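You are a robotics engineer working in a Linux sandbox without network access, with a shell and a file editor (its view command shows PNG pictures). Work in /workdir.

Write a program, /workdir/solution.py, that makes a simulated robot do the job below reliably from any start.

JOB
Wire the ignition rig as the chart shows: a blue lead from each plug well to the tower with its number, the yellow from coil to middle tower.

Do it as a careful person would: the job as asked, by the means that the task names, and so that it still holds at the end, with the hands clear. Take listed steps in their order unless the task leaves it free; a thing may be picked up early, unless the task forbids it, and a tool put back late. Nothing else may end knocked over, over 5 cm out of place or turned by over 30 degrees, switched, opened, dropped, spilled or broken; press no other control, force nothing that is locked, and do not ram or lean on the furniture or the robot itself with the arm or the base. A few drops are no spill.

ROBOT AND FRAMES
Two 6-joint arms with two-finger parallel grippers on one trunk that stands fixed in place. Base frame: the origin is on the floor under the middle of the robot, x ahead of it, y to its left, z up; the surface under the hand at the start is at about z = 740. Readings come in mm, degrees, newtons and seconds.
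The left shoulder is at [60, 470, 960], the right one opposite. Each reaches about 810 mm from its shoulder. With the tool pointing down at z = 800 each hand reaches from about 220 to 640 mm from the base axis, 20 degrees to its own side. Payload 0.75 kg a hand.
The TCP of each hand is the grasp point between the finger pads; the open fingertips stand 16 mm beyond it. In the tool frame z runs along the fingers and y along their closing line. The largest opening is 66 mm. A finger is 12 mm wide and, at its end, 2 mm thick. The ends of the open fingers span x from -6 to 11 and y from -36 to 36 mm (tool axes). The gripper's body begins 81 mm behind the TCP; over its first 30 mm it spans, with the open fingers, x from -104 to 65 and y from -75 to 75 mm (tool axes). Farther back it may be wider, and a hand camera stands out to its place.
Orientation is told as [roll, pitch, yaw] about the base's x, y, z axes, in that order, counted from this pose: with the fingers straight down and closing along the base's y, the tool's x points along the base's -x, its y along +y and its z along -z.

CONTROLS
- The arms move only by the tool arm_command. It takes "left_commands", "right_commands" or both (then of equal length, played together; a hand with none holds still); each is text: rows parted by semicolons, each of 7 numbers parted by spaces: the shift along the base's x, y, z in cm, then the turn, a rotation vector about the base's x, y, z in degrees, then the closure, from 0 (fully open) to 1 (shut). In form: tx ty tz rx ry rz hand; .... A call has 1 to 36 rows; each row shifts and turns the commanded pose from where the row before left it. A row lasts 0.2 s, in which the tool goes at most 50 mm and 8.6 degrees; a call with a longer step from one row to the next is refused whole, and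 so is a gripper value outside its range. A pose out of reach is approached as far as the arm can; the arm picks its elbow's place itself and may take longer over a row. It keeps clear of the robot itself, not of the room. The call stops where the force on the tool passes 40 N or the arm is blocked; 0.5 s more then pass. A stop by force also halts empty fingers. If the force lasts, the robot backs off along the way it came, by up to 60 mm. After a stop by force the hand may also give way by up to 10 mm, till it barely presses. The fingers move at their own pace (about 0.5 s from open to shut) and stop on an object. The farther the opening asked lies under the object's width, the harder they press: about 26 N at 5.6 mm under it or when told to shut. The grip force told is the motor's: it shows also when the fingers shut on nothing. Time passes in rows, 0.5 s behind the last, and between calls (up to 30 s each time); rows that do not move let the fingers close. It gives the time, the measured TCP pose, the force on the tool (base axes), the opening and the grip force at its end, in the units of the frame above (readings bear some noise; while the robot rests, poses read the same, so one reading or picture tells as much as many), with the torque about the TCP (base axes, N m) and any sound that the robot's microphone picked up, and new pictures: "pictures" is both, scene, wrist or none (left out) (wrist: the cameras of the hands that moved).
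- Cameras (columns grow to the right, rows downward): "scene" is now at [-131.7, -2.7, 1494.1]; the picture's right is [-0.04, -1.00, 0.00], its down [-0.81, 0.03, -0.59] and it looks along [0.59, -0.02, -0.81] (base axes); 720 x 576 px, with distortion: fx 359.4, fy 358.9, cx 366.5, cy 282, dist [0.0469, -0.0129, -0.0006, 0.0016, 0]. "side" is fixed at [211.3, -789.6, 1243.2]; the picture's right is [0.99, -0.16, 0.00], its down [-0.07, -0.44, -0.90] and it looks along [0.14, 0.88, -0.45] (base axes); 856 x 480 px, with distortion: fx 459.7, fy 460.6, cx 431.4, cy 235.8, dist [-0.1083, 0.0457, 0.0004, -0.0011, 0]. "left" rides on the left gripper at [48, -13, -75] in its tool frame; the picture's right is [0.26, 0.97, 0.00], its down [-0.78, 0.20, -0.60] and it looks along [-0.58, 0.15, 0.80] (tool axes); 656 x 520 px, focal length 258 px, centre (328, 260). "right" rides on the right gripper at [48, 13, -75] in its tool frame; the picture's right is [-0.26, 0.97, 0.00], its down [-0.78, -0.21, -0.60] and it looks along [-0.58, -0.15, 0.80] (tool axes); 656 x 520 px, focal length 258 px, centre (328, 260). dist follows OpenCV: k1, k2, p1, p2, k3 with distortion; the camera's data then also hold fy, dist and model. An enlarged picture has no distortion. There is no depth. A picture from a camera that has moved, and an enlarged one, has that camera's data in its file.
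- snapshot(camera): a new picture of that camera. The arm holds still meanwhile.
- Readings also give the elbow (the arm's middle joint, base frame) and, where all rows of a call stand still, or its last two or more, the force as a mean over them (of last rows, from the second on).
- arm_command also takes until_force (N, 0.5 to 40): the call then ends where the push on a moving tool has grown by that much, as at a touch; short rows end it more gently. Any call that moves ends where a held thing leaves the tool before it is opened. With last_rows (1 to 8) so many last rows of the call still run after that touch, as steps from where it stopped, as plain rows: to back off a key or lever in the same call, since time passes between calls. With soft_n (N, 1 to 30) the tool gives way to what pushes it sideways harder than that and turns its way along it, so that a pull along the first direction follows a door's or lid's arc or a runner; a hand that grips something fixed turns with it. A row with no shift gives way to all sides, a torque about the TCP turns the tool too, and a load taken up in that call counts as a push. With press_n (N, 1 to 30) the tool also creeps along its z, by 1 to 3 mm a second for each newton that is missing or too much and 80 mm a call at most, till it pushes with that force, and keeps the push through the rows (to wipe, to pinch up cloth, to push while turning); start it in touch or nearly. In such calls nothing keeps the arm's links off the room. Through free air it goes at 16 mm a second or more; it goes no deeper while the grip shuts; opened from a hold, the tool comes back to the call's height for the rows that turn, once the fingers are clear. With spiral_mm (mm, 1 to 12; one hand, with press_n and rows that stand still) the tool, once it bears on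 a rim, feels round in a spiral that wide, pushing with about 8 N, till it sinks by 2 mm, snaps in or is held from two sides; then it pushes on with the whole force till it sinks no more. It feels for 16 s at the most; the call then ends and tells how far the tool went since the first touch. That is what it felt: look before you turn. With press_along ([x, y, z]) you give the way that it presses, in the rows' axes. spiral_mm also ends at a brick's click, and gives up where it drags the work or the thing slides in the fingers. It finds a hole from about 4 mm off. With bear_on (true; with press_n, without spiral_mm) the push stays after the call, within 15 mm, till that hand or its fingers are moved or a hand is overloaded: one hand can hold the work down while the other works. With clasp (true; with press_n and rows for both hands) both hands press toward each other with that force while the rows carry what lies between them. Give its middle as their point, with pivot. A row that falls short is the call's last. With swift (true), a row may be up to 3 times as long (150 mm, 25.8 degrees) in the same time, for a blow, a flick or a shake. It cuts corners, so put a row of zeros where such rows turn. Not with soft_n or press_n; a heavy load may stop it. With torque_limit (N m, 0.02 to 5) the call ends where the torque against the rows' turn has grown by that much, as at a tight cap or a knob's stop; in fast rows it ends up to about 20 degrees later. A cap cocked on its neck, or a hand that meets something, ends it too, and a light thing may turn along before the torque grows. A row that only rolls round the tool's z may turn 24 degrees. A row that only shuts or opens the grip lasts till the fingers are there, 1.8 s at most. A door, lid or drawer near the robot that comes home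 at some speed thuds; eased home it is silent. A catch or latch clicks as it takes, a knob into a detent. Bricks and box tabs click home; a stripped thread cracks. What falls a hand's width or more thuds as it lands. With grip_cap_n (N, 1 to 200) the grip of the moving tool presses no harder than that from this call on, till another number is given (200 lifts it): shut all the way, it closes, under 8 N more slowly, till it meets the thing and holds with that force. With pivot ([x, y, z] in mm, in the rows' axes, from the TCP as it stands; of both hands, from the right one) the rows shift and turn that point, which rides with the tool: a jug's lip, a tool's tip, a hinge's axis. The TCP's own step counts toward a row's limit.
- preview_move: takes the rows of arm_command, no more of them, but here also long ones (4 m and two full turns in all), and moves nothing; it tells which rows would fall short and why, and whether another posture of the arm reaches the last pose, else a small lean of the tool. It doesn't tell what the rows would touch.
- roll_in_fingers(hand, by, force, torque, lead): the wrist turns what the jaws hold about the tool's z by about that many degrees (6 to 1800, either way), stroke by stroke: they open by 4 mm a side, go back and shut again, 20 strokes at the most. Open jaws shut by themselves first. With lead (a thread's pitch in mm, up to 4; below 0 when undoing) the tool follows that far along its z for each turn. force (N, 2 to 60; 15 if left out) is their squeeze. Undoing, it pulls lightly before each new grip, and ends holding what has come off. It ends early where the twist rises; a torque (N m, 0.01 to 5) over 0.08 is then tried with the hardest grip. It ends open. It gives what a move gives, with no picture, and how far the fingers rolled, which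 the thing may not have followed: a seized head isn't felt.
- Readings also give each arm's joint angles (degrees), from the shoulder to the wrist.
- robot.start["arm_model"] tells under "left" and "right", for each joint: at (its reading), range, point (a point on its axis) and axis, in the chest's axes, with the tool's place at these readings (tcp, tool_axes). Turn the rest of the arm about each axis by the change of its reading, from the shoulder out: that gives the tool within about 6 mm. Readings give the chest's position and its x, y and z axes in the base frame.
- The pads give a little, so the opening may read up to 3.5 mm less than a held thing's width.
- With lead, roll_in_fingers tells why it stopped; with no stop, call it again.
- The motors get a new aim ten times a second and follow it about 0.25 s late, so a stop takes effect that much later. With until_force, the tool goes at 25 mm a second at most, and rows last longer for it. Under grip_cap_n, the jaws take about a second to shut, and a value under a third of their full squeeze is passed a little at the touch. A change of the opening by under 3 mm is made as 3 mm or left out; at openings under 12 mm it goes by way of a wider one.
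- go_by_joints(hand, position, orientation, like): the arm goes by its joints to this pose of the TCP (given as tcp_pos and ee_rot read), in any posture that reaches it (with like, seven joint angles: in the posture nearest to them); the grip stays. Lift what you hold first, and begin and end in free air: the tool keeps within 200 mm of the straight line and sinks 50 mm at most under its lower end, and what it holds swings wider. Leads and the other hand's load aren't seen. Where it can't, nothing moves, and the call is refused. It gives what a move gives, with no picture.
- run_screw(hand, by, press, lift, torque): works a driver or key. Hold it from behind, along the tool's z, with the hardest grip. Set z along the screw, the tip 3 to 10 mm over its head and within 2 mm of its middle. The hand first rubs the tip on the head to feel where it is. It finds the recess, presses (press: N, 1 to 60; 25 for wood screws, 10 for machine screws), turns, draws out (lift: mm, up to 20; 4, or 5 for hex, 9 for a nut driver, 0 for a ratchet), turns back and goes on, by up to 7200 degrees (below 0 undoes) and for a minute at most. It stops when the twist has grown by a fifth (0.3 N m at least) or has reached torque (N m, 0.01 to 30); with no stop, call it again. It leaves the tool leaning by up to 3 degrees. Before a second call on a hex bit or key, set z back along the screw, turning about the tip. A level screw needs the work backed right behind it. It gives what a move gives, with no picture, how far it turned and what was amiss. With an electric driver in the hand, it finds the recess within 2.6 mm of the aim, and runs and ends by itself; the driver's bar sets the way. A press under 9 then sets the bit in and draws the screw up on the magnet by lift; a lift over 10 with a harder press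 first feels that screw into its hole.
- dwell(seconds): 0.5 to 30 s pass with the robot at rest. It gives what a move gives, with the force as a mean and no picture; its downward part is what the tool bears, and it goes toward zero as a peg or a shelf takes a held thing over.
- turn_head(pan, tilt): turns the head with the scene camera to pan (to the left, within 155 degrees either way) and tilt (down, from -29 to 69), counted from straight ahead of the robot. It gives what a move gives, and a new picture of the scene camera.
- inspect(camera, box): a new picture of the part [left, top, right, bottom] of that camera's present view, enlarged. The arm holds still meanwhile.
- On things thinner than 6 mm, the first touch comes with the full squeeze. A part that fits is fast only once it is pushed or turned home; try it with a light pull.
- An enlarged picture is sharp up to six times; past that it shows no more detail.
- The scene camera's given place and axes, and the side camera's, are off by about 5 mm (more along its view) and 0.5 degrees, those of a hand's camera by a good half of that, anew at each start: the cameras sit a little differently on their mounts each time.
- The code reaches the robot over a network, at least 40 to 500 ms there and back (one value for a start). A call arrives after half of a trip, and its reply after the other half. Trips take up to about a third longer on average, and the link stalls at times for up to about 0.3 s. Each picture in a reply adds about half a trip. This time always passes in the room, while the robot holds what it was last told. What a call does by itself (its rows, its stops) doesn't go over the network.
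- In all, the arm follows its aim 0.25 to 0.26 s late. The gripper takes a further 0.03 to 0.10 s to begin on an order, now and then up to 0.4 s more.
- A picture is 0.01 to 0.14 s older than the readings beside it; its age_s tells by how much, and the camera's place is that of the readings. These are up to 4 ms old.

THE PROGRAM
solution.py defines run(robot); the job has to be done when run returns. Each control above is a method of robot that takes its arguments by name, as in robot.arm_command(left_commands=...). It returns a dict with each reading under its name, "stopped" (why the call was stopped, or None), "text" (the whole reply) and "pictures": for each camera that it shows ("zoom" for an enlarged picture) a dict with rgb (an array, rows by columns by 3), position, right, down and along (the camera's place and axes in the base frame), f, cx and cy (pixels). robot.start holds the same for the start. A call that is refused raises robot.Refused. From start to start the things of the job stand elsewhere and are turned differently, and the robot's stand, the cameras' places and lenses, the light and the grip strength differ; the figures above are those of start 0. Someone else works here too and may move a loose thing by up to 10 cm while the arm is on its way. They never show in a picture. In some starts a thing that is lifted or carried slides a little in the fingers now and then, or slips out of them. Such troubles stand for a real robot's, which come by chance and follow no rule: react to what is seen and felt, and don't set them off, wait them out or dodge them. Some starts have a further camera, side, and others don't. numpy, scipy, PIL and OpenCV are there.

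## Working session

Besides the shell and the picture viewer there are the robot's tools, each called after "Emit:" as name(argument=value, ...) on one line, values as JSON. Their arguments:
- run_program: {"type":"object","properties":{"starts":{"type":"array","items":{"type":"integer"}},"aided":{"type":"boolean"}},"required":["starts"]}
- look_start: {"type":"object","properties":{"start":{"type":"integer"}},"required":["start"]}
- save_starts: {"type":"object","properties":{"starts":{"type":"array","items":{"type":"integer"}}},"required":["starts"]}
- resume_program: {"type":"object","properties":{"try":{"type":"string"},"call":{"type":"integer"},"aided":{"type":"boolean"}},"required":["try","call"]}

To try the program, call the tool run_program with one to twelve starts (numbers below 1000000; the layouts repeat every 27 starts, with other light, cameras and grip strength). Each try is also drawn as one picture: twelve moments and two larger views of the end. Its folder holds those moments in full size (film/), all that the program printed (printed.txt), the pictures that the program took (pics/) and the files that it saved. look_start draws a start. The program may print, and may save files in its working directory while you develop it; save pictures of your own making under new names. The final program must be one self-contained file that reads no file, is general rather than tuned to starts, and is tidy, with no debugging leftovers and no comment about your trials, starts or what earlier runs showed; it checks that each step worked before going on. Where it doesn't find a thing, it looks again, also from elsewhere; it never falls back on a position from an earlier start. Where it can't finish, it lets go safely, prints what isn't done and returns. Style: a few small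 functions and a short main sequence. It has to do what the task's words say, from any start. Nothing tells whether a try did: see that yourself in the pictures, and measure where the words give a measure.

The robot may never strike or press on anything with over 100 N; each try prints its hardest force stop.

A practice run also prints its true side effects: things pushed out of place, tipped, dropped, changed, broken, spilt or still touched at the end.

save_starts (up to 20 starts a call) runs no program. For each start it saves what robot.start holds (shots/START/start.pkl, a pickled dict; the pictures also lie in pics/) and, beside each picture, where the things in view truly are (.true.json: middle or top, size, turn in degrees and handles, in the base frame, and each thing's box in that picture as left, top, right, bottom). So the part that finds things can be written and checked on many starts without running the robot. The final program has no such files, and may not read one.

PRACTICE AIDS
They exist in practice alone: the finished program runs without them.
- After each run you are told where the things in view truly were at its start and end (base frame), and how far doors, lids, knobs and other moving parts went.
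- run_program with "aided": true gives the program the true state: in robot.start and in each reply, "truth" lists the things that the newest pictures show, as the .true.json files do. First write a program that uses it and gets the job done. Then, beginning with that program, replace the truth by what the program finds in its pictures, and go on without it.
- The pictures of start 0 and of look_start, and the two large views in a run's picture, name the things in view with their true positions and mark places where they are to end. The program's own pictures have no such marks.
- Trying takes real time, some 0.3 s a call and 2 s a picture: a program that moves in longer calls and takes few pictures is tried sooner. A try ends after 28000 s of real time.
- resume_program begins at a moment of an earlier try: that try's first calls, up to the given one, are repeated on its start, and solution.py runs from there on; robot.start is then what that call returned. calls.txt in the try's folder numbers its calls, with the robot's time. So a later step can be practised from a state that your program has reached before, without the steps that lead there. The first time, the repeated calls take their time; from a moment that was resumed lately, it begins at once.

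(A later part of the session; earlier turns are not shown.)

```bash
cd /workdir && cat src/10_head.py src/20_view.py src/30_arm.py
```

```text
"""Wires the ignition rig: four blue leads from the plug wells to their towers, the yellow one from the coil.

All places are in the rig's frame (mm): the origin is on the bench under the mouth of the middle tower,
x points into the rig, y to the left and z up. The cameras and the arms are calibrated against the rig.
"""
import contextlib
import copy
import itertools

import cv2
import numpy as np
from scipy.optimize import least_squares, linear_sum_assignment
from scipy.spatial.transform import Rotation

X, Y, Z = np.eye(3)
RANDOM = np.random.default_rng(0)

# The mouths of the sockets, numbered as on the chart.
SOCKETS = {name: np.array([0.0, y, z]) for name, (y, z) in {
    "well 1": (345, 64), "well 2": (275, 64), "well 3": (205, 64), "well 4": (135, 64),
    "tower 1": (26, 106), "tower 2": (26, 54), "tower 3": (-26, 106), "tower 4": (-26, 54),
    "tower middle": (0, 80), "coil": (-120, 64)}.items()}

# Round parts as (place along the axis, radius), from a socket's mouth or a boot's shoulder.
SHAPES = {name: np.array(profile, float) for name, profile in {
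    "well": [(0, 7.5), (0, 17), (5, 17)],
    "tower": [(0, 4.75), (0, 5.4), (0, 8.2), (1.2, 9.3), (18.5, 9.3)],
    "coil": [(0, 4.75), (0, 5.4), (0, 7.6), (1.5, 9.2), (22, 9.3)],
    "cap": [(18.5, 57.3), (60, 57.5)],
    "can": [(22, 25.2), (32, 25.2), (33, 27.5), (115.5, 27.5)],
    "black": [(-44, 4.3), (-36, 5), (-32, 9.5), (-1, 9.5), (0, 6.75), (23, 6.75), (26, 4.75)],
    "gray": [(-44, 4.3), (-36, 5), (-32, 8.5), (-1, 8.5), (0, 4), (12, 4), (15, 2)]}.items()}

# The trim strips of the rig's head and two edges of its plate; edges of an open finger in the tool's frame.
RIG_EDGES = [((4.2, 103, 111), (4.2, 377, 111)), ((4.2, 103, 39.7), (4.2, 377, 39.7)),
             ((0.5, -190, 3), (0.5, 400, 3)), ((0, -190, 7), (120, -190, 7))]
FINGER_EDGES = np.array([((12.2, 52, -10), (8.9, 33.8, 16)), ((7.8, 33, 16), (-1, 33, 16)), ((-1, 33, 16), (-9.8, 33, -35))])


# ---------------------------------------------------------------- geometry

def unit(v):
    return v / (np.linalg.norm(v, axis=-1, keepdims=True) + 1e-12)


def turn(degrees):
    """The rotation matrix of a rotation vector."""
    return Rotation.from_rotvec(degrees, degrees=True).as_matrix()


def turn_of(matrix):
    return Rotation.from_matrix(matrix).as_rotvec(degrees=True)


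def heading(yaw, pitch=0.0):
    yaw, pitch = np.broadcast_arrays(np.radians(yaw), np.radians(pitch))
    return np.stack([np.cos(yaw) * np.cos(pitch), np.sin(yaw) * np.cos(pitch), np.sin(pitch)], -1)


def yaw_of(v):
    return np.degrees(np.arctan2(v[..., 1], v[..., 0]))


def grid(*ranges):
    return np.array(list(itertools.product(*ranges)), float)


def inside(points, solid):
    """Which points lie in a round solid (profile, origin, axis)."""
    profile, origin, axis = solid
    along = (points - origin) @ axis
    radius = np.linalg.norm(points - origin - along[..., None] * axis, axis=-1)
    return radius < np.interp(along, *profile.T, left=0, right=0) - 0.15


def hidden(points, eye, solids):
    rays = points[:, None] + unit(eye - points)[:, None] * np.geomspace(1, 80, 30)[:, None]
    return np.any([inside(rays, solid).any(1) for solid in solids], 0)


def outline(solids, eye, spacing=2.0, before=()):
    """Points and tangents of the rims and flanks of round solids, as far as the eye sees them."""
    points, tangents = [], []
    for profile, origin, axis in solids:
        side = unit(np.cross(axis, eye - origin))
        front = np.cross(side, axis)
        for along, radius in profile:
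            angle = np.linspace(0, 2 * np.pi, int(min(6.3 * radius, 130) / spacing), endpoint=False)[:, None]
            points.append(origin + along * axis + radius * (np.cos(angle) * front + np.sin(angle) * side))
            tangents.append(np.cos(angle) * side - np.sin(angle) * front)
        for (s0, r0), (s1, r1) in zip(profile, profile[1:]):
            slope = (r1 - r0) / max(s1 - s0, 1e-6)
            cos = (r0 + slope * ((eye - origin) @ axis - s0)) / ((eye - origin) @ front)
            for sign in (-1, 1) if abs(cos) < 1 else ():
                out = cos * front + sign * np.sqrt(1 - cos ** 2) * side
                along = np.arange(s0 + spacing / 2, s1, spacing)[:, None]
                points.append(origin + along * axis + (r0 + slope * (along - s0)) * out)
                tangents.append(np.tile(axis + slope * out, (len(along), 1)))
    points, tangents = np.vstack(points), np.vstack(tangents)
    seen = ~hidden(points, eye, (*solids, *before))
    return points[seen], tangents[seen]


def socket_solid(name):
    return SHAPES[name.split()[0]], SOCKETS[name], X


def straight_edges(lines, spacing):
    runs = [np.linspace(a, b, int(np.linalg.norm(b - a) / spacing) + 2)[1:-1] for a, b in np.array(lines, float)]
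    return np.vstack(runs), np.vstack([0 * run + unit(run[1] - run[0]) for run in runs])


def rig_outline(eye):
    solids = [socket_solid(name) for name in SOCKETS]
    solids += [(SHAPES["cap"], SOCKETS["tower middle"], X), (SHAPES["can"], SOCKETS["coil"], X)]
    return [np.vstack(part) for part in zip(outline(solids, eye, 4.0), straight_edges(RIG_EDGES, 12))]


def search(score, start, spread, blurs, count=400):
    """Climbs score(candidates, blur) with a shrinking cloud of candidates, from coarse to fine."""
    start, spread = np.array(start, float), np.array(spread, float)
    cloud = RANDOM.normal(size=(6 * count, len(start)))
    for blur in blurs:
        values = score(start + cloud * spread, blur) - 0.002 * (cloud ** 2).sum(1)
        elite = cloud[np.argsort(-values)[:count // 8]]
        a, b, c = elite[RANDOM.integers(len(elite), size=(3, count))]
        cloud = np.vstack([elite, a + (b - c) * RANDOM.uniform(0.1, 0.8, (count, 1))])
    best = start + elite[0] * spread
    return best, score(best[None], blurs[-1])[0]


# ---------------------------------------------------------------- pictures

class View:
    """A picture, with its camera's place (eye) and axes (columns: right, down, along)."""

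    def __init__(self, picture, eye=None, axes=None):
        self.rgb = np.asarray(picture["rgb"], np.float32)
        self.f, self.centre = picture["f"], np.array([picture["cx"], picture["cy"]]) - 0.5
        told = np.array([picture["right"], picture["down"], picture["along"]]).T
        self.eye = np.array(picture["position"], float) if eye is None else eye
        self.axes = Rotation.from_matrix(told).as_matrix() if axes is None else axes
        self.fields = {}

    def within(self, pose):
        """The same view in the frame of a pose."""
        view = copy.copy(self)
        view.eye, view.axes = (self.eye - pose[0]) @ pose[1], pose[1].T @ self.axes
        return view

    def vivid(self):
        """The same view with its colours raised over its shading."""
        view = copy.copy(self)
        view.rgb, view.fields = 2 * self.rgb - 1.6 * self.rgb.mean(2, keepdims=True), {}
        return view

    def pixels(self, points):
        local = (points - self.eye) @ self.axes
        return local[..., :2] / np.maximum(local[..., 2:], 1) * self.f + self.centre

    def sample(self, image, points):
        where = self.pixels(points).astype(np.float32)
        return cv2.remap(image, where, None, cv2.INTER_LINEAR)

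    def box(self, points, most=6.0):
        """The part of the picture that shows the points, to be enlarged by at most so many times."""
        size = np.array(self.rgb.shape[1::-1])
        where = self.pixels(np.array(points, float).reshape(-1, 3))
        half = size / 2 * np.clip((np.ptp(where, axis=0) / size).max(), 1 / most, 1)
        middle = np.clip((where.min(0) + where.max(0)) / 2, half, size - half)
        return [int(round(v)) for v in (*(middle - half), *(middle + half))]

    def edges(self, blur):
        """The strength (0 to 1) and doubled direction of the edges, smeared by about blur pixels."""
        level = int(round(2 * np.log2(blur)))
        if not self.fields:
            smooth = cv2.GaussianBlur(self.rgb, (0, 0), 0.8)
            gx, gy = cv2.Scharr(smooth, -1, 1, 0) / 32, cv2.Scharr(smooth, -1, 0, 1) / 32
            size = np.sqrt((gx ** 2 + gy ** 2).sum(2)) + 1e-3
            floor = 1.5 + 0.02 * cv2.GaussianBlur(smooth.mean(2), (0, 0), 4) + cv2.GaussianBlur(size, (0, 0), 3)
            field = np.dstack([(gy ** 2 - gx ** 2).sum(2), -2 * (gx * gy).sum(2)])
            self.fields["sharp"] = field / (size * (size + floor))[..., None]
        if level not in self.fields:
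            sigma = 2 ** (level / 2)
            self.fields[level] = cv2.GaussianBlur(self.fields["sharp"], (0, 0), sigma) * np.float32(max(1, sigma) ** 0.5)
        return self.fields[level]

    def match(self, points, tangents, blur):
        """How well each point of each candidate outline lies on an edge of its direction."""
        way = unit(self.pixels(points + tangents) - self.pixels(points))
        field = self.sample(self.edges(blur), points)
        return field[..., 0] * (way[..., 0] ** 2 - way[..., 1] ** 2) + field[..., 1] * 2 * way[..., 0] * way[..., 1]


def register(view, shift, angle, coarse):
    """Corrects the view's pose so that the rig's outline lies on the picture; gives the quality of the fit."""
    points, tangents = rig_outline(view.eye)

    def score(poses, blur):
        turns = turn(poses[:, 3:])
        return view.match((points - view.eye - poses[:, None, :3]) @ turns + view.eye, tangents @ turns, blur).mean(1)

    best, quality = search(score, np.zeros(6), [*shift, *angle], np.geomspace(coarse, 0.7, 26), 200)
    view.eye, view.axes = view.eye + best[:3], turn(best[3:]) @ view.axes
    return quality


class Head:
    """The scene camera. It finds the rig; origin and turned give the rig's frame in the robot's."""

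    def __init__(self, robot):
        self.robot = robot
        self.view = View(robot.snapshot(camera="scene")["pictures"]["scene"])
        self.origin, self.turned = self.rough_place()
        self.view.eye, self.view.axes = (self.view.eye - self.origin) @ self.turned, self.turned.T @ self.view.axes
        close = self.look([(0, -200, 0), (0, 410, 0), (60, 410, 130)])
        points, tangents = rig_outline(close.eye)

        def score(places, blur):
            turns = turn(-places[:, 3:] * Z)
            return close.match(points @ turns + places[:, None, :3], tangents @ turns, blur).mean(1)

        place, _ = search(score, np.zeros(4), [10, 10, 1, 2], np.geomspace(6, 1, 16), 200)
        self.origin, self.turned = self.origin + self.turned @ place[:3], self.turned @ turn(place[3] * Z)
        close.eye, close.axes = (close.eye - place[:3]) @ turn(place[3] * Z), turn(-place[3] * Z) @ close.axes
        self.quality = register(close, [7] * 3, [0.5] * 3, 2)
        self.view.eye, self.view.axes = close.eye, close.axes

    def rough_place(self):
        """Finds the rig by its red head and cap and its blue coil."""
        r, g, b = cv2.split(self.view.rgb + 8)
        red, blue = np.float32(r > 1.8 * np.maximum(g, b)), np.float32(b > 1.5 * r)
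        head, cap = range(110, 375, 20), range(-30, 31, 10)
        marks = [(red, 1, [(8, y, z) for y in head for z in (25, 85, 115)]),
                 (red, 1, [(x, y, z) for y in cap for x, z in ((18, 35), (18, 80), (50, 126))]),
                 (red, -1, [(x, y, z) for y in head for x, z in ((-5, 0), (90, 125))]),
                 (red, -1, [(x, y, z) for y in cap for x, z in ((-5, 0), (80, 130))]),
                 (red, -1, [(30, y, z) for y in (-75, 76, 405) for z in (50, 70, 90)]),
                 (blue, 0.5, [(x, -120, 85) for x in (40, 50, 95, 105)])]
        places = grid(range(350, 700, 8), range(-330, 100, 8), [740], range(-12, 13, 3))
        turns = turn(-places[:, 3:] * Z)
        place = places[np.argmax(sum(
            weight * self.view.sample(cv2.GaussianBlur(mask, (0, 0), 2), points @ turns + places[:, None, :3]).mean(1)
            for mask, weight, points in marks))]
        return place[:3], turn(place[3] * Z)

    def look(self, points):
        picture = self.robot.inspect(camera="scene", box=self.view.box(points))["pictures"]["zoom"]
        return View(picture, self.view.eye, self.view.axes)


# ---------------------------------------------------------------- arms

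JOINTS = [0, 1, 3, 4, 5, 6]
DOWN = np.diag([-1.0, 1.0, -1.0])
OPEN = 66.0
STIFFNESS = np.array([2.6, 4.5, 4.3, 1.02, 2.6, 0.2])  # N m a degree
WIGGLE = np.array([0 * X] + [4 * turn(angle * X) @ Y for angle in range(0, 360, 60)] + [0 * X])  # N
TILT = 20.0  # the fingers take a boot tilted this far toward its tip


class Failed(Exception):
    """A step has not worked."""


def attitude(yaw, tilt, lean=0.0):
    """Tool axes: the fingers point down, tilted toward the heading yaw; the hand leans to the heading's right."""
    return turn(yaw * Z) @ turn(lean * X) @ turn(-tilt * Y) @ DOWN


class Arm:
    """One arm with its camera. A pose is (TCP, tool axes); pose is the true one, as far as it is calibrated."""

    def __init__(self, robot, side):
        self.robot, self.side, self.sign = robot, side, 1 if side == "left" else -1
        model, chest = robot.start["arm_model"][side], np.array(robot.start["chest axes"])
        self.model_joints = np.array(model["at"])[JOINTS]
        self.pivots = np.array(model["point"])[JOINTS] @ chest + robot.start["chest position"]
        self.hinges = unit(np.array(model["axis"])[JOINTS] @ chest)
        self.tool = model["tcp"] @ chest + robot.start["chest position"], turn(turn_of((model["tool_axes"] @ chest).T))
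        self.origin, self.turned, self.offsets = np.zeros(3), np.eye(3), np.zeros(6)
        self.play, self.slack = np.array([0.12, 1.0, 0.36, 0.08, 0.12, 0.08]), np.zeros(6)
        self.read(robot.start)
        self.aim, self.opening, self.held = self.joints, OPEN, None
        self.camera = View(robot.start["pictures"][side]).within(self.pose)

    def read(self, reply):
        told = Rotation.from_euler("xyz", reply[self.side + "_ee_rot"], degrees=True).as_matrix() @ DOWN
        seed = np.array(reply[self.side + "_joint angles"])[JOINTS]
        self.joints = (seed + self.inverse(np.array(reply[self.side + "_tcp_pos"]), told, seed)) / 2
        self.force = reply[self.side + "_force"] @ self.turned
        self.gap, self.heard = reply[self.side + "_finger_gap"], str(reply.get("heard"))

    def halted(self, reply):
        return reply["stopped"] or any(key.startswith(self.side + " hand out of reach") for key in reply)

    def follow(self, aim, reply):
        """Notes a move (with no aim: a stop), and where it has left each joint within the play that friction gives it."""
        before = self.joints
        self.read(reply)
        if aim is None:
            self.aim, self.slack = self.joints, np.zeros(6)
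            return
        moved = self.joints - before
        slack = np.clip(self.slack + aim - self.aim - moved, -self.play, self.play)
        short = (np.abs(moved) > 0.6) & (np.abs(moved).max() < 8)
        driven = (np.abs(moved) > max(0.15, np.abs(moved).max() / 20)) & ((self.play < 0.5) | (slack * moved > 0) | short)
        self.aim, self.slack = aim, np.where(driven, np.sign(moved) * self.play, slack)

    def aim_for(self, joints):
        step = joints - self.joints
        return self.aim + (step + np.sign(step) * self.play - self.slack) * (np.abs(step) > 0.04)

    def forward(self, joints):
        """The TCP, the tool's axes and the Jacobian (mm and degrees a degree) in the robot's frame."""
        axes, shift, pivots, hinges = np.eye(3), np.zeros(3), [], []
        for pivot, hinge, step in zip(self.pivots, self.hinges, turn(self.hinges * (joints - self.model_joints)[:, None])):
            pivots.append(axes @ pivot + shift)
            hinges.append(axes @ hinge)
            axes, shift = axes @ step, shift + axes @ (pivot - step @ pivot)
        tcp = axes @ self.tool[0] + shift
        return tcp, axes @ self.tool[1], np.hstack([np.radians(np.cross(hinges, tcp - np.array(pivots))), hinges]).T

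    def inverse(self, tcp, axes, joints):
        for _ in range(40):
            now, now_axes, jacobian = self.forward(joints)
            miss = np.r_[tcp - now, turn_of(axes @ now_axes.T)]
            step = np.linalg.solve(jacobian.T @ jacobian + 1e-3 * np.eye(6), jacobian.T @ miss)
            joints = joints + step / max(1, np.abs(step[:5]).max() / 15)
            if np.abs(step).max() < 1e-3:
                break
        return joints

    def pose_at(self, joints):
        tcp, axes, _ = self.forward(joints + self.offsets)
        return (tcp - self.origin) @ self.turned, self.turned.T @ axes

    @property
    def pose(self):
        return self.pose_at(self.joints)

    def joints_for(self, pose):
        """The last joint follows the hand's heading without a full turn, which would wind up a cable."""
        joints = self.inverse(self.turned @ pose[0] + self.origin, self.turned @ pose[1], self.model_joints) - self.offsets
        about = np.r_[np.zeros(5), joints[0] + self.sign * yaw_of(np.cross(pose[1][:, 1], Z))]
        return about + (joints - about + 180) % 360 - 180

    def reaches(self, pose):
        joints = self.joints_for(pose)
        arrives = np.linalg.norm(self.pose_at(joints)[0] - pose[0]) < 1
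        return arrives and joints[1] < 66 and joints[2] > 38 and 12 < joints[4] < 122 and abs(joints[5]) < 171

    def count(self, start, end, step):
        """How many rows of at most that step (mm) the way between two sets of joints takes."""
        rough = [self.forward(joints) for joints in np.linspace(start, end, 9)]
        swing = 8 * max(np.linalg.norm(turn_of(b[1] @ a[1].T)) for a, b in itertools.pairwise(rough))
        return int(max(np.linalg.norm(rough[-1][0] - rough[0][0]) / step, swing / min(8, step / 3))) + 1

    def rows(self, start, end, count):
        shift = (self.forward(end)[0] - self.forward(start)[0]) / count / 10
        axes = [self.forward(joints)[1] for joints in np.linspace(start, end, count + 1)]
        return [" ".join(f"{v:.4f}" for v in (*shift, *turn_of(b @ a.T), 1 - self.opening / OPEN))
                for a, b in itertools.pairwise(axes)]

    def place(self, picture):
        tcp, axes = self.pose
        return View(picture, tcp + axes @ self.camera.eye, axes @ self.camera.axes)

    def look(self, points=None, most=4.0):
        """A picture of the hand's camera: the whole, or the part around the points."""
        if points is None:
            return self.place(self.robot.snapshot(camera=self.side)["pictures"][self.side])
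        tcp, axes = self.pose
        box = self.camera.box((points - tcp) @ axes, most)
        return self.place(self.robot.inspect(camera=self.side, box=box)["pictures"]["zoom"])

    def shows(self, points):
        """Which points (in the tool's frame) the camera sees past or between the fingers."""
        eye, covered = self.camera.eye, np.zeros(len(points), bool)
        for x, end in ((11, 12), (9, 16), (-1, 16), (-9, -30)):
            crossing = eye + (points - eye) * ((x - eye[0]) / (points[:, :1] - eye[0]))
            covered |= (points[:, 0] < x) & (crossing[:, 2] < end) & (np.abs(crossing[:, 1]) > self.gap / 2 - 0.3)
        return ~covered

    def allows(self, pose):
        """Whether the robot would let the hand come as near to its own platform as the pose is."""
        rows = self.rows(self.aim, self.aim_for(self.joints_for(pose)), 4)
        return not any("fall short" in key for key in self.robot.preview_move(**{self.side + "_commands": ";".join(rows)}))

    def jacobian(self, point):
        jacobian = np.kron(np.eye(2), self.turned.T) @ self.forward(self.joints + self.offsets)[2]
        jacobian[:3] += np.radians(np.cross(jacobian[3:].T, self.pose[1] @ point)).T
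        return jacobian

    def grip(self, opening):
        self.opening = opening
        return drive({self: self.aim})

    def holds(self):
        if self.held and not (self.opening == 0 and 3 < self.gap < 2 * self.held.radius + 1):
            self.held = None
        return self.held is not None

    def holding(self, place, yaw, lean=0.0):
        """The pose that puts the held boot at the place, level and with that heading."""
        axes = attitude(yaw, self.held.tilt(), lean)
        axes = turn(np.degrees(np.cross(axes @ self.held.axis, heading(yaw)))) @ axes
        return place - axes @ self.held.place, axes

    def glide(self, pose, way, point):
        """Brings a point of the tool to where the pose puts it, in steps along one way, which keeps the joints'
        friction steady. False if something stops it short."""
        behind, lags = 0.0, [self.aim - self.joints]
        for _ in range(10):
            tcp, axes = self.pose
            miss = pose[0] + pose[1] @ point - tcp - axes @ point
            left = miss @ way
            if left < 0.8 or behind > 2.5:
                break
            ahead = left if left < 4.4 else min(left / 2, 20)
            shift = ahead * way + np.clip(0.8 * (miss - left * way), -0.7 * ahead, 0.7 * ahead)
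            step = np.linalg.solve(self.jacobian(point), np.r_[shift, turn_of(pose[1] @ axes.T) * (left > 12)])
            if not drive({self: self.aim_for(self.joints + step / max(1, np.abs(step).max() / 20))}):
                return False
            behind += (ahead - (self.pose[0] - tcp + (self.pose[1] - axes) @ point) @ way) * (left < 9)
            lags.append(self.aim - self.joints)
        self.lag = np.median(lags[:3], 0) if behind > 2.5 else np.mean(lags[-3:], 0)
        if behind > 2.5:
            drive({self: self.joints + self.lag})
        return behind <= 2.5

    def press(self, pose, lag, force):
        """Aims beyond the pose by as much as the joints give under that force along x, and wiggles the held boot."""
        give = np.degrees(self.jacobian(self.held.place)[:3]) / 1000 / STIFFNESS
        return drive({self: self.joints_for(pose) + lag + (force * X + WIGGLE) @ give}, 20)


def drive(aims, step=30.0):
    """Moves the arms together to their aimed joints, or through several such. False after a stop."""
    legs = {arm: list(itertools.pairwise(np.vstack([arm.aim, aim]))) for arm, aim in aims.items()}
    counts = np.max([[arm.count(*leg, step) for leg in legs[arm]] for arm in aims], 0)
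    rows = {arm: [row for leg, count in zip(legs[arm], counts) for row in arm.rows(*leg, count)] for arm in aims}
    for first in range(0, counts.sum(), 36):
        commands = {arm.side + "_commands": ";".join(rows[arm][first:first + 36]) for arm in aims}
        reply = next(iter(aims)).robot.arm_command(**commands)
        if any(arm.halted(reply) for arm in aims):
            break
    whole = not any(arm.halted(reply) for arm in aims)
    for arm in aims:
        arm.follow(legs[arm][-1][1] if whole else None, reply)
    trace(aims, reply)  # DEBUG
    return whole


def move(poses, step=30.0):
    for arm in poses:
        arm.aim = arm.joints + arm.slack
    return drive({arm: arm.aim_for(arm.joints_for(pose)) for arm, pose in poses.items()}, step)


def travel(poses, step=30.0):
    """A move through free air, which has to arrive with all that the hands hold."""
    loaded = [arm for arm in poses if arm.held]
    if not move(poses, step):
        raise Failed("a hand was stopped on its way")
    if not all(map(Arm.holds, loaded)):
        raise Failed("a boot has slipped out of the fingers")


def park(*arms):
    """Takes the hands up and aside, out of the scene camera's view of the leads."""
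    move({arm: ((np.array([330, 420 * arm.sign, 1000]) - arm.origin) @ arm.turned, DOWN) for arm in arms}, 45)


def measure_play(arm):
    """Finds how far the shoulder lags either way."""
    lags = []
    for swing in (-3.6, 3.6):
        drive({arm: arm.aim + swing * np.eye(6)[1]})
        lags.append(arm.aim[1] - arm.joints[1])
    arm.play[1] = arm.slack[1] = 0.48 * (lags[1] - lags[0])


def place_camera(arm):
    """Finds the camera's place on the hand from the open fingertips."""
    points, tangents = straight_edges(np.vstack([FINGER_EDGES, FINGER_EDGES * [1, -1, 1]]), 1.5)
    tcp, axes = arm.pose
    view = arm.look(tcp + (points * [1, 1.2, 1]) @ axes.T).within(arm.pose)
    shift, quality = search(lambda shifts, blur: view.match(points - shifts[:, None], tangents, blur).mean(1),
                            np.zeros(3), [2.5] * 3, np.geomspace(6, 1, 14), 200)
    log('mount', shift, quality, 'play', arm.play[1])  # DEBUG
    if quality < 0.15:
        raise Failed("a hand's camera doesn't see its fingers")
    arm.camera.eye = arm.camera.eye + shift


def rig_rays(arm, joints, view, doubt):
    """The joints, the rig's points that a view from them shows, and the camera's rays to these."""
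    tcp, axes = arm.pose_at(joints)
    view.eye, view.axes = tcp + axes @ arm.camera.eye, axes @ arm.camera.axes
    e, A = view.eye, view.axes  # DEBUG
    if doubt:
        register(view, [5] * 3, [doubt] * 3, 6)
    quality = register(view, [3] * 3, [1] * 3, 1.5)
    log('view %.2f' % quality, view.eye - e, turn_of(view.axes @ A.T))  # DEBUG
    if quality < 0.05:
        raise Failed("a hand's camera doesn't see the rig")
    points, tangents = rig_outline(view.eye)
    points = points[view.match(points[None], tangents, 1)[0] > 0.25]
    return joints, points, unit((points - view.eye) @ view.axes)


def calibrate(arm, head):
    """Finds the offsets of the arm's joints from its camera's views of the rig."""
    arm.origin, arm.turned, arm.offsets, arm.opening = head.origin, head.turned, np.zeros(6), OPEN
    middle = 250 if arm.sign > 0 else -20
    travel({arm: (np.array([-170, middle, 230]), attitude(0, -5))}, 45)
    measure_play(arm)
    place_camera(arm)
    views, sights = [], []
    for x, y, z, yaw, tilt in [(-110, 0, 170, 0, 20), (-130, -50, 110, 25, 25), (-130, 40, 120, -30, 25),
                               (-70, -50, 75, 0, 20), (-70, 60, 75, 0, 20)]:
        move({arm: (np.array([x, middle + arm.sign * y, z]), attitude(arm.sign * yaw, tilt))})
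        views.append((arm.joints, arm.look()))
        sights.append(rig_rays(arm, *views[-1], 1.5 if sights else 3))
        dump('cal', views[-1][1], q=arm.joints)  # DEBUG
        fit_offsets(arm, head, sights)
    if fit_offsets(arm, head, [rig_rays(arm, *view, 0) for view in views]) > 50:
        raise Failed("a hand's camera doesn't agree with the rig")


def fit_offsets(arm, head, sights):
    """Sets the arm's offsets so that its camera's rays meet the rig's points; gives the cost that is left."""
    def misses(values):
        arm.offsets, arm.origin, arm.turned = values[:6], head.origin + values[6:9], turn(values[9:12]) @ head.turned
        out = [values / ([0.5, 1, 1, 2.5, 2.5, 2.5, 6, 6, 6, 0.1, 0.1, 0.5] + [0.3] * 3 + [0.7] * len(sights))]
        for (joints, points, rays), play in zip(sights, values[15:]):
            tcp, axes = arm.pose_at(joints + play * np.eye(6)[5])
            seen = unit(((points - tcp) @ axes - arm.camera.eye) @ arm.camera.axes @ turn(values[12:15]))
            out.append((seen - rays).ravel() * 1200 / np.sqrt(len(points) + 50))
        return np.concatenate(out)

    best = least_squares(misses, np.zeros(15 + len(sights)))
    misses(best.x)
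    log('offsets', best.x, 'cost %.1f' % best.cost)  # DEBUG
    return best.cost
```

```bash
cd /workdir && cat src/40_boot.py src/50_survey.py
```

```text
# ---------------------------------------------------------------- boots

GRIP = 20.0  # the fingers take a boot this far behind its shoulder


class Boot:
    """A boot of a lead: place is the point of its axis where it is gripped, axis points to its tip."""

    def __init__(self, kind, place, axis, quality=0.0, colour=None):
        self.colour = colour
        self.kind, self.place, self.axis, self.quality = kind, np.array(place, float), unit(axis), quality
        self.radius, self.reach = SHAPES[kind][:, 1].max(), GRIP + SHAPES[kind][-1, 0]
        self.tip, self.rear = self.place + self.reach * self.axis, self.place + (GRIP + SHAPES[kind][0, 0]) * self.axis
        self.solid = SHAPES[kind], self.place + GRIP * self.axis, self.axis

    def moved(self, shift, axes):
        return Boot(self.kind, shift + axes @ self.place, axes @ self.axis, self.quality)

    def tilt(self):
        return np.degrees(np.arcsin(self.axis[2]))

    def surroundings(self, margin):
        return np.array([self.tip, self.rear])[:, None] + margin * np.vstack([np.eye(3), -np.eye(3)])

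    def overlaps(self, other):
        gaps = np.linspace(self.rear, self.tip, 10)[:, None] - np.linspace(other.rear, other.tip, 20)[3:-3]
        return (np.linalg.norm(gaps, axis=-1).min(1) < 13).sum() > 3

    def fitted(self, view, spread, coarse, shown=None, squash=1.0):
        """The boot as the view shows it, sought within the spread (along, across, up, pitch, yaw)."""
        across = unit(np.cross(Z, self.axis))
        frame = np.array([self.axis, across, np.cross(self.axis, across)])
        points, tangents = outline([self.solid], view.eye, 1.5)
        points = points - (1 - squash) * np.outer((points - self.place) @ across, across)
        if shown:
            points, tangents = points[shown(points)], tangents[shown(points)]

        def score(changes, blur):
            turns, places = turn(-changes[:, 3:] @ frame[1:]), self.place + changes[:, None, :3] @ frame
            return view.match((points - self.place) @ turns + places, tangents @ turns, blur).mean(1)

        best, quality = search(score, np.zeros(5), spread, np.geomspace(coarse, 1, 18), 200)
        return Boot(self.kind, self.place + best[:3] @ frame, turn(best[3:] @ frame[1:]) @ self.axis, quality)


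def seated(name):
    """The boot that belongs in a socket, pushed home."""
    colour = "yellow" if name in ("coil", "tower middle") else "blue"
    return Boot("black" if "well" in name else "gray", SOCKETS[name] - GRIP * X, X, colour=colour)


def looks_plugged(view, name):
    """Whether the view shows the boot in the socket rather than the mouth that it would hide."""
    solid, shifts = seated(name).solid, grid((-1.5, 0, 1.5), (-1, -0.5, 0, 0.5, 1), [0])[:, None]
    points, tangents = outline([solid], view.eye, 1.5)
    boot = view.match(points + shifts, tangents, 1.5)[:, points[:, 0] < -0.5]
    points, tangents = outline([socket_solid(name)], view.eye, 0.8)
    mouth = view.match(points + shifts, tangents, 1.5)[:, hidden(points, view.eye, [solid])]
    return boot.mean(1).max() > mouth.mean(1).max() - 0.05


# ---------------------------------------------------------------- finding the leads

BENCH = np.stack(np.meshgrid(np.arange(-330, 70, 2.0), np.arange(-310, 560, 2.0), [6.0], indexing="ij"), -1)[:, :, 0]
LENGTHS = {"blue": 450.0, "yellow": 288.0}


def colours(view, shown):
    """For each place of the bench, how far (0 to 1) it looks blue, yellow, black and gray, judged against the wood."""
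    logs = view.sample(np.log(cv2.GaussianBlur(view.rgb, (0, 0), 0.8) + 12), BENCH)
    shown = shown & (view.sample(np.ones_like(view.rgb[..., 0]), BENCH) > 0.99)
    wood = logs[shown & (BENCH[..., 0] < -20)]
    wood = wood[wood[:, 0] > wood[:, 2] + 0.1]
    wood = np.median(wood, 0) if len(wood) else np.log([210, 180, 140])
    (r, g, b), glare = cv2.split(logs), np.log(252.5 + 12)
    warmth = max(wood[0] - wood[2], 0.35 if wood[0] > glare else 0.25)

    def ramp(values, low, high):
        return np.float32(np.clip((values - low) / (high - low), 0, 1) * shown)

    blue = ramp(b - r, 0.25, 0.55)
    return {"blue": blue, "yellow": ramp(2 * g - b - r - wood @ (-1, 2, -1), 0.2, 0.45),
            "black": (ramp((r - b) / warmth, 0.9, 0.55) - blue) * ramp(b - wood[2], -0.35, -0.6),
            "gray": (ramp((r - b) / warmth, 0.7, 0.4) - blue) * ramp(b - wood[2], -0.7, -0.45) * ramp(r - glare, 0, -0.02)}


def on_bench(chart, points):
    """Reads a chart of the bench at the points."""
    where = ((points[..., 1::-1] - BENCH[0, 0, 1::-1]) / 2).astype(np.float32)
    return cv2.remap(chart, where, None, cv2.INTER_LINEAR)


def likeness(charts, cable, kind, yaw):
    """For each place of the bench, how much it looks like a boot of that heading with its cable behind it."""
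    offsets = 2 * grid(range(-26, 27), range(-26, 27), [0]).reshape(53, 53, 3)
    along, across = offsets @ heading(yaw) - GRIP, np.abs(offsets @ heading(yaw + 90))
    body = np.uint8(across < np.interp(along, *SHAPES[kind].T, left=0, right=0) * (kind == "black" or along < 0))
    around = cv2.dilate(body, np.ones((7, 7))) - cv2.dilate(body, np.ones((3, 3)))
    behind = (-64 < along) & (along < -45) & (across < 2)
    body, around, behind = (cv2.filter2D(chart, -1, np.float32(patch / patch.sum()))
                            for chart, patch in ((charts[kind], body), (charts[kind], around), (cable, behind)))
    return (body - around) * behind


def apparent(point, eye):
    """Where on the bench a point above it seems to lie."""
    return eye + (point - eye) * (eye[2] - BENCH[0, 0, 2]) / (eye[2] - point[2])


def find_boots(view, charts, plugged):
    cable = cv2.morphologyEx(np.maximum(charts["blue"], charts["yellow"]), cv2.MORPH_TOPHAT, np.ones((11, 11)))
    cable = cv2.dilate(cable, np.ones((3, 3)))
    choices = list(itertools.product(("black", "gray"), range(0, 360, 8)))
    scores = np.array([likeness(charts, cable, *choice) for choice in choices]) * (BENCH[..., 0] < -8) * (BENCH[..., 1] > -236)
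    for name in plugged:
        scores *= np.linalg.norm(BENCH - apparent(seated(name).place, view.eye), axis=-1) > 20
    found, view = [], view.vivid()
    while scores.max() > 0.3 and len(found) < 16:
        choice, i, j = np.unravel_index(scores.argmax(), scores.shape)
        kind, yaw = choices[choice]
        boot = Boot(kind, BENCH[i, j] + 3 * unit(view.eye - BENCH[i, j]), heading(yaw)).fitted(view, [2, 1.5, 0.3, 2, 4], 2)
        boot.edge = boot.quality  # DEBUG
        boot.quality += scores.max() * (boot.quality > 0.09)
        behind = (boot.rear - np.arange(2, 16)[:, None] * boot.axis)[None]
        boot.colour = max(LENGTHS, key=lambda colour: on_bench(charts[colour], behind).mean())
        found.append(boot)
        alike = np.array([heading(other) @ boot.axis > 0 for _, other in choices])
        scores[alike] *= np.linalg.norm(BENCH - BENCH[i, j], axis=-1) > 15
    return found


def follow_cable(chart, boot, eye):
    """Smooth courses of a cable's length from the boot along the charted colour, and what speaks against each."""
    count = int(LENGTHS[boot.colour] / 12)
    step, bends = (LENGTHS[boot.colour] - boot.rear[2] ** 2 / 450) / count, np.array([-30, -20, -12, -6, 0, 6, 12, 20, 30])
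    courses, yaws, costs = boot.rear[None, None], yaw_of(-boot.axis)[None], np.zeros(1)
    for aloft in np.interp(np.arange(count) * step, [30, 200], [1, 0]):
        parents = np.repeat(np.arange(len(yaws)), len(bends))
        yaws, costs = (yaws[:, None] + bends).ravel(), (costs[:, None] + (bends / 30) ** 2).ravel()
        points = courses[parents, -1:] + heading(yaws)[:, None] * step * np.array([[1 / 3], [2 / 3], [1]])
        costs = costs + 1 - on_bench(chart, points + aloft * (apparent(boot.rear, eye) - boot.rear)).mean(1)
        order = np.argsort(costs)
        cells = np.round(points[order, -1, :2] / 3) @ (1, 1e3) + np.round(yaws[order] / 12) * 1e6
        keep = order[np.sort(np.unique(cells, return_index=True)[1])[:1500]]
        courses, yaws, costs = np.hstack([courses[parents[keep]], points[keep, -1:]]), yaws[keep], costs[keep]
    return courses, costs


class Survey:
    """What lies on the bench, as the views show it."""

    def __init__(self, eye, plugged):
        self.eye, self.plugged, self.charts, self.boots = eye, plugged, {}, []

    def add(self, view, shown):
        charts = colours(view, shown)
        self.charts = {name: np.maximum(chart, self.charts.get(name, 0)) for name, chart in charts.items()}
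        found, self.boots = self.boots + find_boots(view, charts, self.plugged), []
        for boot in sorted(found, key=lambda boot: -boot.quality):
            if boot.quality > 0.62 and not any(boot.overlaps(other) for other in self.boots):
                self.boots.append(boot)
        for boot in self.ends("yellow", "gray") if self.surplus("yellow", "gray") > 0 else ():
            costs = {}
            for boot.colour in LENGTHS:
                costs[boot.colour] = self.courses(boot)[1].min() / LENGTHS[boot.colour]
            boot.colour = min(costs, key=costs.get)
        self.__dict__.setdefault('views', []).append((view, shown))  # DEBUG

    def ends(self, colour, kind):
        return [boot for boot in self.boots if (boot.colour, boot.kind) == (colour, kind)]

    def surplus(self, colour, kind):
        """How many more such boots have been found than there must be loose."""
        loose = [seated(name) for name in SOCKETS if name not in self.plugged]
        return len(self.ends(colour, kind)) - sum((boot.colour, boot.kind) == (colour, kind) for boot in loose)

    def lacks(self, colour):
        return min(self.surplus(colour, "black"), self.surplus(colour, "gray")) < 0

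    def courses(self, boot):
        return follow_cable(np.maximum(self.charts[boot.colour], 0.5 * np.max(list(self.charts.values()), 0)), boot, self.eye)

    def link(self, boot, others):
        """For each of the other boots: what speaks against its being on this one's cable, and that cable's course."""
        courses, costs = self.courses(boot)
        ways = unit(courses[:, -1] - courses[:, -2])
        doubts = [costs + np.linalg.norm((courses[:, -1] - other.rear)[:, :2], axis=1) / 5 + 4 * (1 - ways @ other.axis)
                  for other in others]
        return [(doubt.min(), courses[doubt.argmin()]) for doubt in doubts]

    def far_end(self, boot):
        """The boot that must lie at the other end of this one's cable."""
        courses, costs = self.courses(boot)
        course = courses[costs.argmin()] * (1, 1, 0) + 8 * Z
        way = unit(course[-1] - course[-4])
        kind = "black" if (boot.colour, boot.kind) == ("blue", "gray") else "gray"
        return Boot(kind, course[-1] + np.linalg.norm(boot.place - boot.rear) * way, way, colour=boot.colour)

    def roomiest(self, places, yaw, merits):
        """Of the places, the one that best adds free bench for a boot and the fingers to its merit."""
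        free = 2 * cv2.distanceTransform(np.uint8(sum(self.charts.values()) < 0.6), cv2.DIST_L2, 5)
        spots = places[:, None] + np.array([-22, -7, 7, 20, 33])[:, None] * heading(yaw)
        return places[np.argmax(np.minimum((on_bench(free, spots) - [-4, 6, 6, 0, -4]).min(1), 16) + merits)]

    def spot(self, x, y, yaw):
        """A free place for a boot near (x, y), with its heading."""
        shifts = grid(range(-36, 37, 2), range(-4, 5, 4), [0])
        return self.roomiest(shifts + (x, y, 0), yaw, -0.05 * np.linalg.norm(shifts, axis=1)), yaw
```

```bash
cd /workdir && cat src/60_handle.py
```

```text
# ---------------------------------------------------------------- taking, laying and plugging a boot

HIGH = 175.0  # the hands travel at this height
HANG = 380.0  # held at this height, the yellow lead hangs free
TILTS, ANY_TILTS, LEANS = (20, 12, 28), (20, 12, 28, 0, 40, -12, -24), range(-35, 36, 5)
RIG_BOXES = [((0, 90, 0), (200, 390, 132)), ((0, -37, 0), (200, 37, 117)), ((18, -60, 0), (200, 60, 139)),
             ((0, -132, 0), (200, -108, 76)), ((20, -150, 0), (200, -90, 94)), ((0, -190, -9), (200, 400, 2))]
FINGER = np.array([(-1, 1, 16), (9, 1, 16), (-5, 19, -10), (12, 19, -10), (-11, 42, -45), (16, 42, -45)])
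PALM = np.vstack([grid((-20, 0, 20), (-75, 75), (-81, -111)), grid((-104, -75, -45, 70), (-30, 0, 30), [-81])])


def hand_points(opening):
    finger = FINGER + opening / 2 * Y
    return np.vstack([finger, finger * (1, -1, 1), PALM])


def clearance(pose, plugged):
    """How far the half open hand stays from the rig and the boots in it."""
    boxes = np.array(RIG_BOXES + [(SOCKETS[name] - (55, 10, 200), SOCKETS[name] + 10) for name in plugged], float)
    points = (pose[0] + hand_points(28) @ pose[1].T)[:, None]
    return np.maximum(boxes[:, 0] - points, points - boxes[:, 1]).max(2).min()


def straddle(boot, axes, opening, above):
    """The pose at which the fingers are on both sides of a lying boot, their lowest corner that far above the bench."""
    lowest = ((hand_points(opening) - (3, 0, 16)) @ axes[2]).min()
    depth = min((boot.radius - above + lowest) / -axes[2, 2], 8)
    return boot.place - axes @ (3, 0, 16 - depth), axes


def grasp_axes(arm, boot, plugged, tilts=TILTS):
    """The most upright way of holding the hand at the boot that is in reach and clear of the rig and the robot."""
    options = []
    for tilt, lean in itertools.product(tilts, LEANS):
        pose = straddle(boot, attitude(yaw_of(boot.axis), tilt + boot.tilt(), lean), 20, 0)
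        gap = clearance(pose, plugged)
        if gap > 3:
            options.append((abs(lean) * (1 + abs(tilt) / 25) + abs(tilt - 20) / 2 + 3 * max(0, 10 - gap), pose))
    for _, (tcp, axes) in sorted(options, key=lambda option: option[0]):
        far = (arm.turned @ tcp + arm.origin)[0] + (PALM @ axes[0]).min() > 200
        if arm.reaches((tcp, axes)) and arm.reaches((tcp + 45 * Z, axes)) and (far or arm.allows((tcp - 3 * (X + Z), axes))):
            return axes
    return None


def overhead(arm, pose, height=HIGH):
    """The pose raised to that height; as far as the reach asks, it leans less and is drawn toward the shoulder."""
    tcp, axes = np.r_[pose[0][:2], height], pose[1]
    inward = unit((arm.pivots[1] - arm.origin) @ arm.turned - tcp) * (1, 1, 0)
    upright = np.degrees(np.cross(axes[:, 1], unit(axes[:, 1] * (1, 1, 0))))
    choices = sorted(grid(range(0, 120, 15), (0, 0.5, 1)), key=lambda choice: choice @ (1, 40))
    poses = [(tcp + drawn * inward, turn(share * upright) @ axes) for drawn, share in choices]
    return next(filter(arm.reaches, poses), poses[0])


def rise(*arms):
    move({arm: (arm.pose[0] + 15 * Z - 30 * arm.pose[1][:, 2], arm.pose[1]) for arm in arms}, 15)
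    move({arm: overhead(arm, arm.pose, max(HIGH, arm.pose[0][2])) for arm in arms})


def let_go(*arms):
    for arm in arms:
        arm.opening, arm.held = 27.0, None
    drive({arm: arm.aim for arm in arms})
    rise(*arms)
    park(*arms)


def take(arm, boot, plugged, tilts=TILTS):
    """Grips a boot where it lies, after a close look at it."""
    axes, arm.opening = grasp_axes(arm, boot, plugged, tilts), 2 * boot.radius + 10
    if axes is None:
        raise Failed("a boot lies out of reach")
    hover = straddle(boot, axes, arm.opening, 0)[0] + 42 * np.cross(boot.axis, axes[:, 1]), axes
    travel({arm: overhead(arm, hover)}, 45)
    travel({arm: (hover[0] + 20 * Z, axes)})
    travel({arm: hover})
    view = arm.look(boot.surroundings(30))
    raw = view  # DEBUG
    view = view.vivid()
    seen = max((boot.fitted(view, wide * np.array([3, 3, 2, 3, 4]), 5 * wide).fitted(view, [2, 1, 2, 4, 2], 2) for wide in (1, 2, 2.5)),
               key=lambda boot: boot.quality)
    axes = grasp_axes(arm, seen, plugged, tilts) if seen.quality > 0.22 else None
    log('take', dump('take', raw, b=seen.__dict__, b0=boot.__dict__), arm.side, seen.kind, seen.place, 'off', seen.place - boot.place, 'yaw %.0f pitch %.0f' % (yaw_of(seen.axis), seen.tilt()), 'q', seen.quality, None if axes is None else axes[:, 2].round(2).tolist())  # DEBUG
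    if axes is None:
        raise Failed("a boot doesn't lie where it seemed to")
    tcp = straddle(seen, axes, arm.opening, 1.5)[0]
    travel({arm: (tcp + 26 * Z, axes)})
    arm.glide((tcp, axes), -Z, 14 * Z)
    arm.grip(2 * seen.radius + 1)
    arm.glide(straddle(seen, axes, 16, 1), -Z, 14 * Z)
    tcp, axes = arm.pose
    arm.grip(0)
    log('held', (seen.place - tcp) @ axes, arm.gap)  # DEBUG
    if not 7 < arm.gap < 2 * seen.radius - 2:
        raise Failed("the fingers have missed a boot")
    arm.held = Boot(seen.kind, (seen.place - tcp) @ axes * (1, 0, 1), seen.axis @ axes * (1, 0, 1))


def lift(arms, height=130.0):
    """Lifts the boots that the hands have taken, with their cable slack."""
    poses = {arm: (arm.pose[0] - 12 * arm.pose[1] @ arm.held.axis + 45 * Z, arm.pose[1]) for arm in arms}
    travel(poses, 15)
    travel({arm: overhead(arm, pose, height) for arm, pose in poses.items()}, 20)


def draw_out(arm):
    """Pulls the yellow lead out from under the others and up till it hangs free, turns it round, and lowers it before
    the middle tower so that its free end comes to lie at the bench's right edge."""
    boot = arm.held.moved(*arm.pose)
    x, y, yaw = min(boot.place[0], -70), boot.place[1], yaw_of(boot.axis)
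    up = [(x, -215, 70, -90), (x - 20, -225, HANG, -90)] if yaw < -40 else [(x, y, 130, yaw), (-130, y, HANG, yaw)]
    across = [(-130, -120, HANG, 0)] if yaw < 0 else []
    down = [(-100, 10, 340, 90), (-90, 40, 260, 90), (-85, 80, 180, 90), (-80, 70, 120, 90), (-77, 20, 110, 45)]
    for *place, yaw in up + across + down:
        travel({arm: overhead(arm, arm.holding(np.array(place), yaw), place[2])}, 20)


def lying(arm, place, yaw, plugged):
    """The pose that holds the boot just above that place of the bench."""
    boot = Boot(arm.held.kind, place + (arm.held.radius + 4) * Z, heading(yaw))
    for tilts in ([arm.held.tilt()], TILTS):
        axes = grasp_axes(arm, boot, plugged, tilts)
        if axes is not None:
            return boot.place - axes @ arm.held.place, axes
    return arm.holding(boot.place + 15 * Z, yaw)


def lay(places, plugged):
    """Lays the held boots down, each at its (place, yaw) or where the way there is barred, and lets go."""
    poses = {arm: lying(arm, *place, plugged) for arm, place in places.items()}
    if not move({arm: overhead(arm, pose, 130) for arm, pose in poses.items()}, 20):
        boots = {arm: arm.held.moved(*arm.pose) for arm in places if arm.holds()}
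        poses = {arm: lying(arm, np.minimum(boot.place, (-85, 430, 0)), yaw_of(boot.axis), plugged) for arm, boot in boots.items()}
    for height in (25, 8, 0):
        if not poses or not move({arm: (tcp + height * Z, axes) for arm, (tcp, axes) in poses.items()}, 20):
            break
    let_go(*places)


def sight(arm, name):
    """Looks between the fingers: notes how the boot sits in them, and gives the place of the socket if it is seen."""
    mouth = SOCKETS[name]
    view = arm.look(np.vstack([*arm.held.moved(*arm.pose).surroundings(14), mouth - 25 * Z]))
    view.edges(1)
    near, squash = view.within(arm.pose), min(1, (arm.gap + 2.5) / (2 * arm.held.radius))
    guesses = [Boot(arm.held.kind, arm.held.place, heading(180, tilt)) for tilt in (-15, -3, 9, 21, 33)] + [arm.held]
    held = max((guess.fitted(near, [4, 0.5, 2.5, 4, 1], 6, arm.shows, squash) for guess in guesses), key=lambda boot: boot.quality)
    held = held.fitted(near, [1.5, 0.5, 1.5, 3, 1], 2, arm.shows, squash)
    tcp, axes = arm.pose
    points, tangents = outline([socket_solid(name)], view.eye, 0.8, [held.moved(tcp, axes).solid])
    shown = arm.shows((points - tcp) @ axes)
    shift, quality = search(lambda shifts, blur: (view.match(points + shifts[:, None], tangents, blur) * shown).sum(1) / (shown.sum() + 1),
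                            np.zeros(3), [0.8, 2.5, 2.5], np.geomspace(6, 1, 12), 200)
    log('sight', dump('sight', view, h=held.__dict__, pose=arm.pose, pts=points[shown] + shift, gap=arm.gap, name=name, h0=arm.held.__dict__), name, 'held', held.place, 'tilt %.0f' % np.degrees(np.arcsin(held.axis[2])), 'dtip', held.tip - arm.held.tip, held.quality, 'socket', shift, quality, 'gap', arm.gap)  # DEBUG
    arm.held = held
    return mouth + shift if quality > 0.07 else None


def facing(arm, tip):
    """The pose that points the held boot into the rig with its tip at that place, leaning as little as the reach allows."""
    home = tip * (0, 1, 1) - (GRIP - 15) * X
    lean = -arm.sign * next((lean for lean in range(0, 40, 4) if arm.reaches(arm.holding(home, 0, -arm.sign * lean))), 40)
    axes = arm.holding(tip, 0, lean)[1]
    return tip - axes @ arm.held.tip, axes


def line_up(arm, name):
    """Brings the held boot in line with the socket, just short of it. Gives the socket's place."""
    for limit in (1.8, 1.8, 3, 5):
        tcp, axes = facing(arm, SOCKETS[name])
        travel({arm: (tcp - 42 * X, axes)}, 20)
        travel({arm: (tcp - 27 * X, axes)})
        arm.glide((tcp - 10 * X, axes), X, arm.held.tip)
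        arm.grip(0)
        mouth = sight(arm, name)
        if not arm.holds() or arm.held.quality < 0.2 or not (-9 < arm.held.place[0] < 14 and 7 < arm.held.tilt() < 38):
            raise Failed("a boot sits badly in the fingers")
        boot = arm.held.moved(*arm.pose)
        facing_it = mouth is not None and np.linalg.norm((boot.tip - mouth)[1:]) < 7
        if facing_it and boot.axis[0] > np.cos(np.radians(limit)):
            return mouth
    raise Failed(f"a boot won't line up with {name}")


def enter(arm, mouth):
    """Sets the tip of the held boot into the mouth. Gives how the joints lag on that way when they bear nothing."""
    tip, axes = arm.held.tip, arm.pose[1]
    arm.glide((mouth - 2 * X - axes @ tip, axes), X, tip)
    lag = arm.lag
    arm.glide((mouth + 5 * X - axes @ tip, axes), X, tip)
    return lag


def push_home(arm, mouth, lag):
    """Pushes the entered boot straight along the socket, harder where it sticks, till it snaps in, and then once more."""
    force, axes = 8, arm.pose[1]
    while force < 33:
        before = arm.held.moved(*arm.pose)
        place = before.place + (mouth - before.place) * (0, 0.5, 0.5)
        moving = arm.press((place - axes @ arm.held.place, axes), lag, force)
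        tip = arm.held.moved(*arm.pose).tip
        log('  push', force, tip - mouth, (arm.held.moved(*arm.pose).place - mouth)[1:], turn_of(arm.pose[1] @ axes.T), arm.force)  # DEBUG
        if "snap" in arm.heard:
            arm.press((arm.pose[0] + X, axes), lag, min(force, 20))
            log('SNAP', force, tip - mouth, arm.held.moved(*arm.pose).tip - mouth)  # DEBUG
            return True
        astray = np.linalg.norm((tip - mouth)[1:]) > 6 or tip[0] - mouth[0] > arm.held.reach - GRIP + 5
        if not moving or astray or (force > 10 and tip[0] - mouth[0] < 3.5):
            break
        force += 3 * (tip[0] - before.tip[0] < 0.8)
    log('NOSNAP', force, tip - mouth)  # DEBUG
    return False


def withdraw(arm, mouth, lag):
    """Pulls the held boot straight out of the socket's mouth."""
    axes = arm.pose[1]
    lag = lag - 2 * arm.play * np.sign(np.linalg.solve(arm.jacobian(arm.held.place), np.r_[X, 0, 0, 0]))
    force = 0
    for _ in range(20):
        before = arm.held.moved(*arm.pose)
        if not arm.press((before.place - 2 * X - axes @ arm.held.place, axes), lag, -force):
            break
        tip = arm.held.moved(*arm.pose).tip
        log('  pull', force, tip - mouth)  # DEBUG
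        if tip[0] < mouth[0] + 1:
            drive({arm: arm.joints + lag})
            break
        force = min(force + 4 * (before.tip[0] - tip[0] < 1.5), 28)


def plug(arm, name):
    """Plugs the held boot into the socket and lets go of it."""
    travel({arm: overhead(arm, facing(arm, SOCKETS[name] - 42 * X), SOCKETS[name][2] + 70)}, 20)
    for offset in (0 * Z, 0 * Z, 1.4 * Z, -1.4 * Z, 1.4 * Y, -1.4 * Y):
        mouth = line_up(arm, name)
        lag = enter(arm, mouth + offset)
        if push_home(arm, mouth + offset, lag):
            drive({arm: arm.joints + lag - arm.play * np.sign(np.linalg.solve(arm.jacobian(arm.held.place), np.r_[X, 0, 0, 0]))})
            arm.slack = np.zeros(6)
            let_go(arm)
            return
        withdraw(arm, mouth, lag)
    travel({arm: facing(arm, SOCKETS[name] - 42 * X)}, 20)
    raise Failed(f"a boot won't go into {name}")
```

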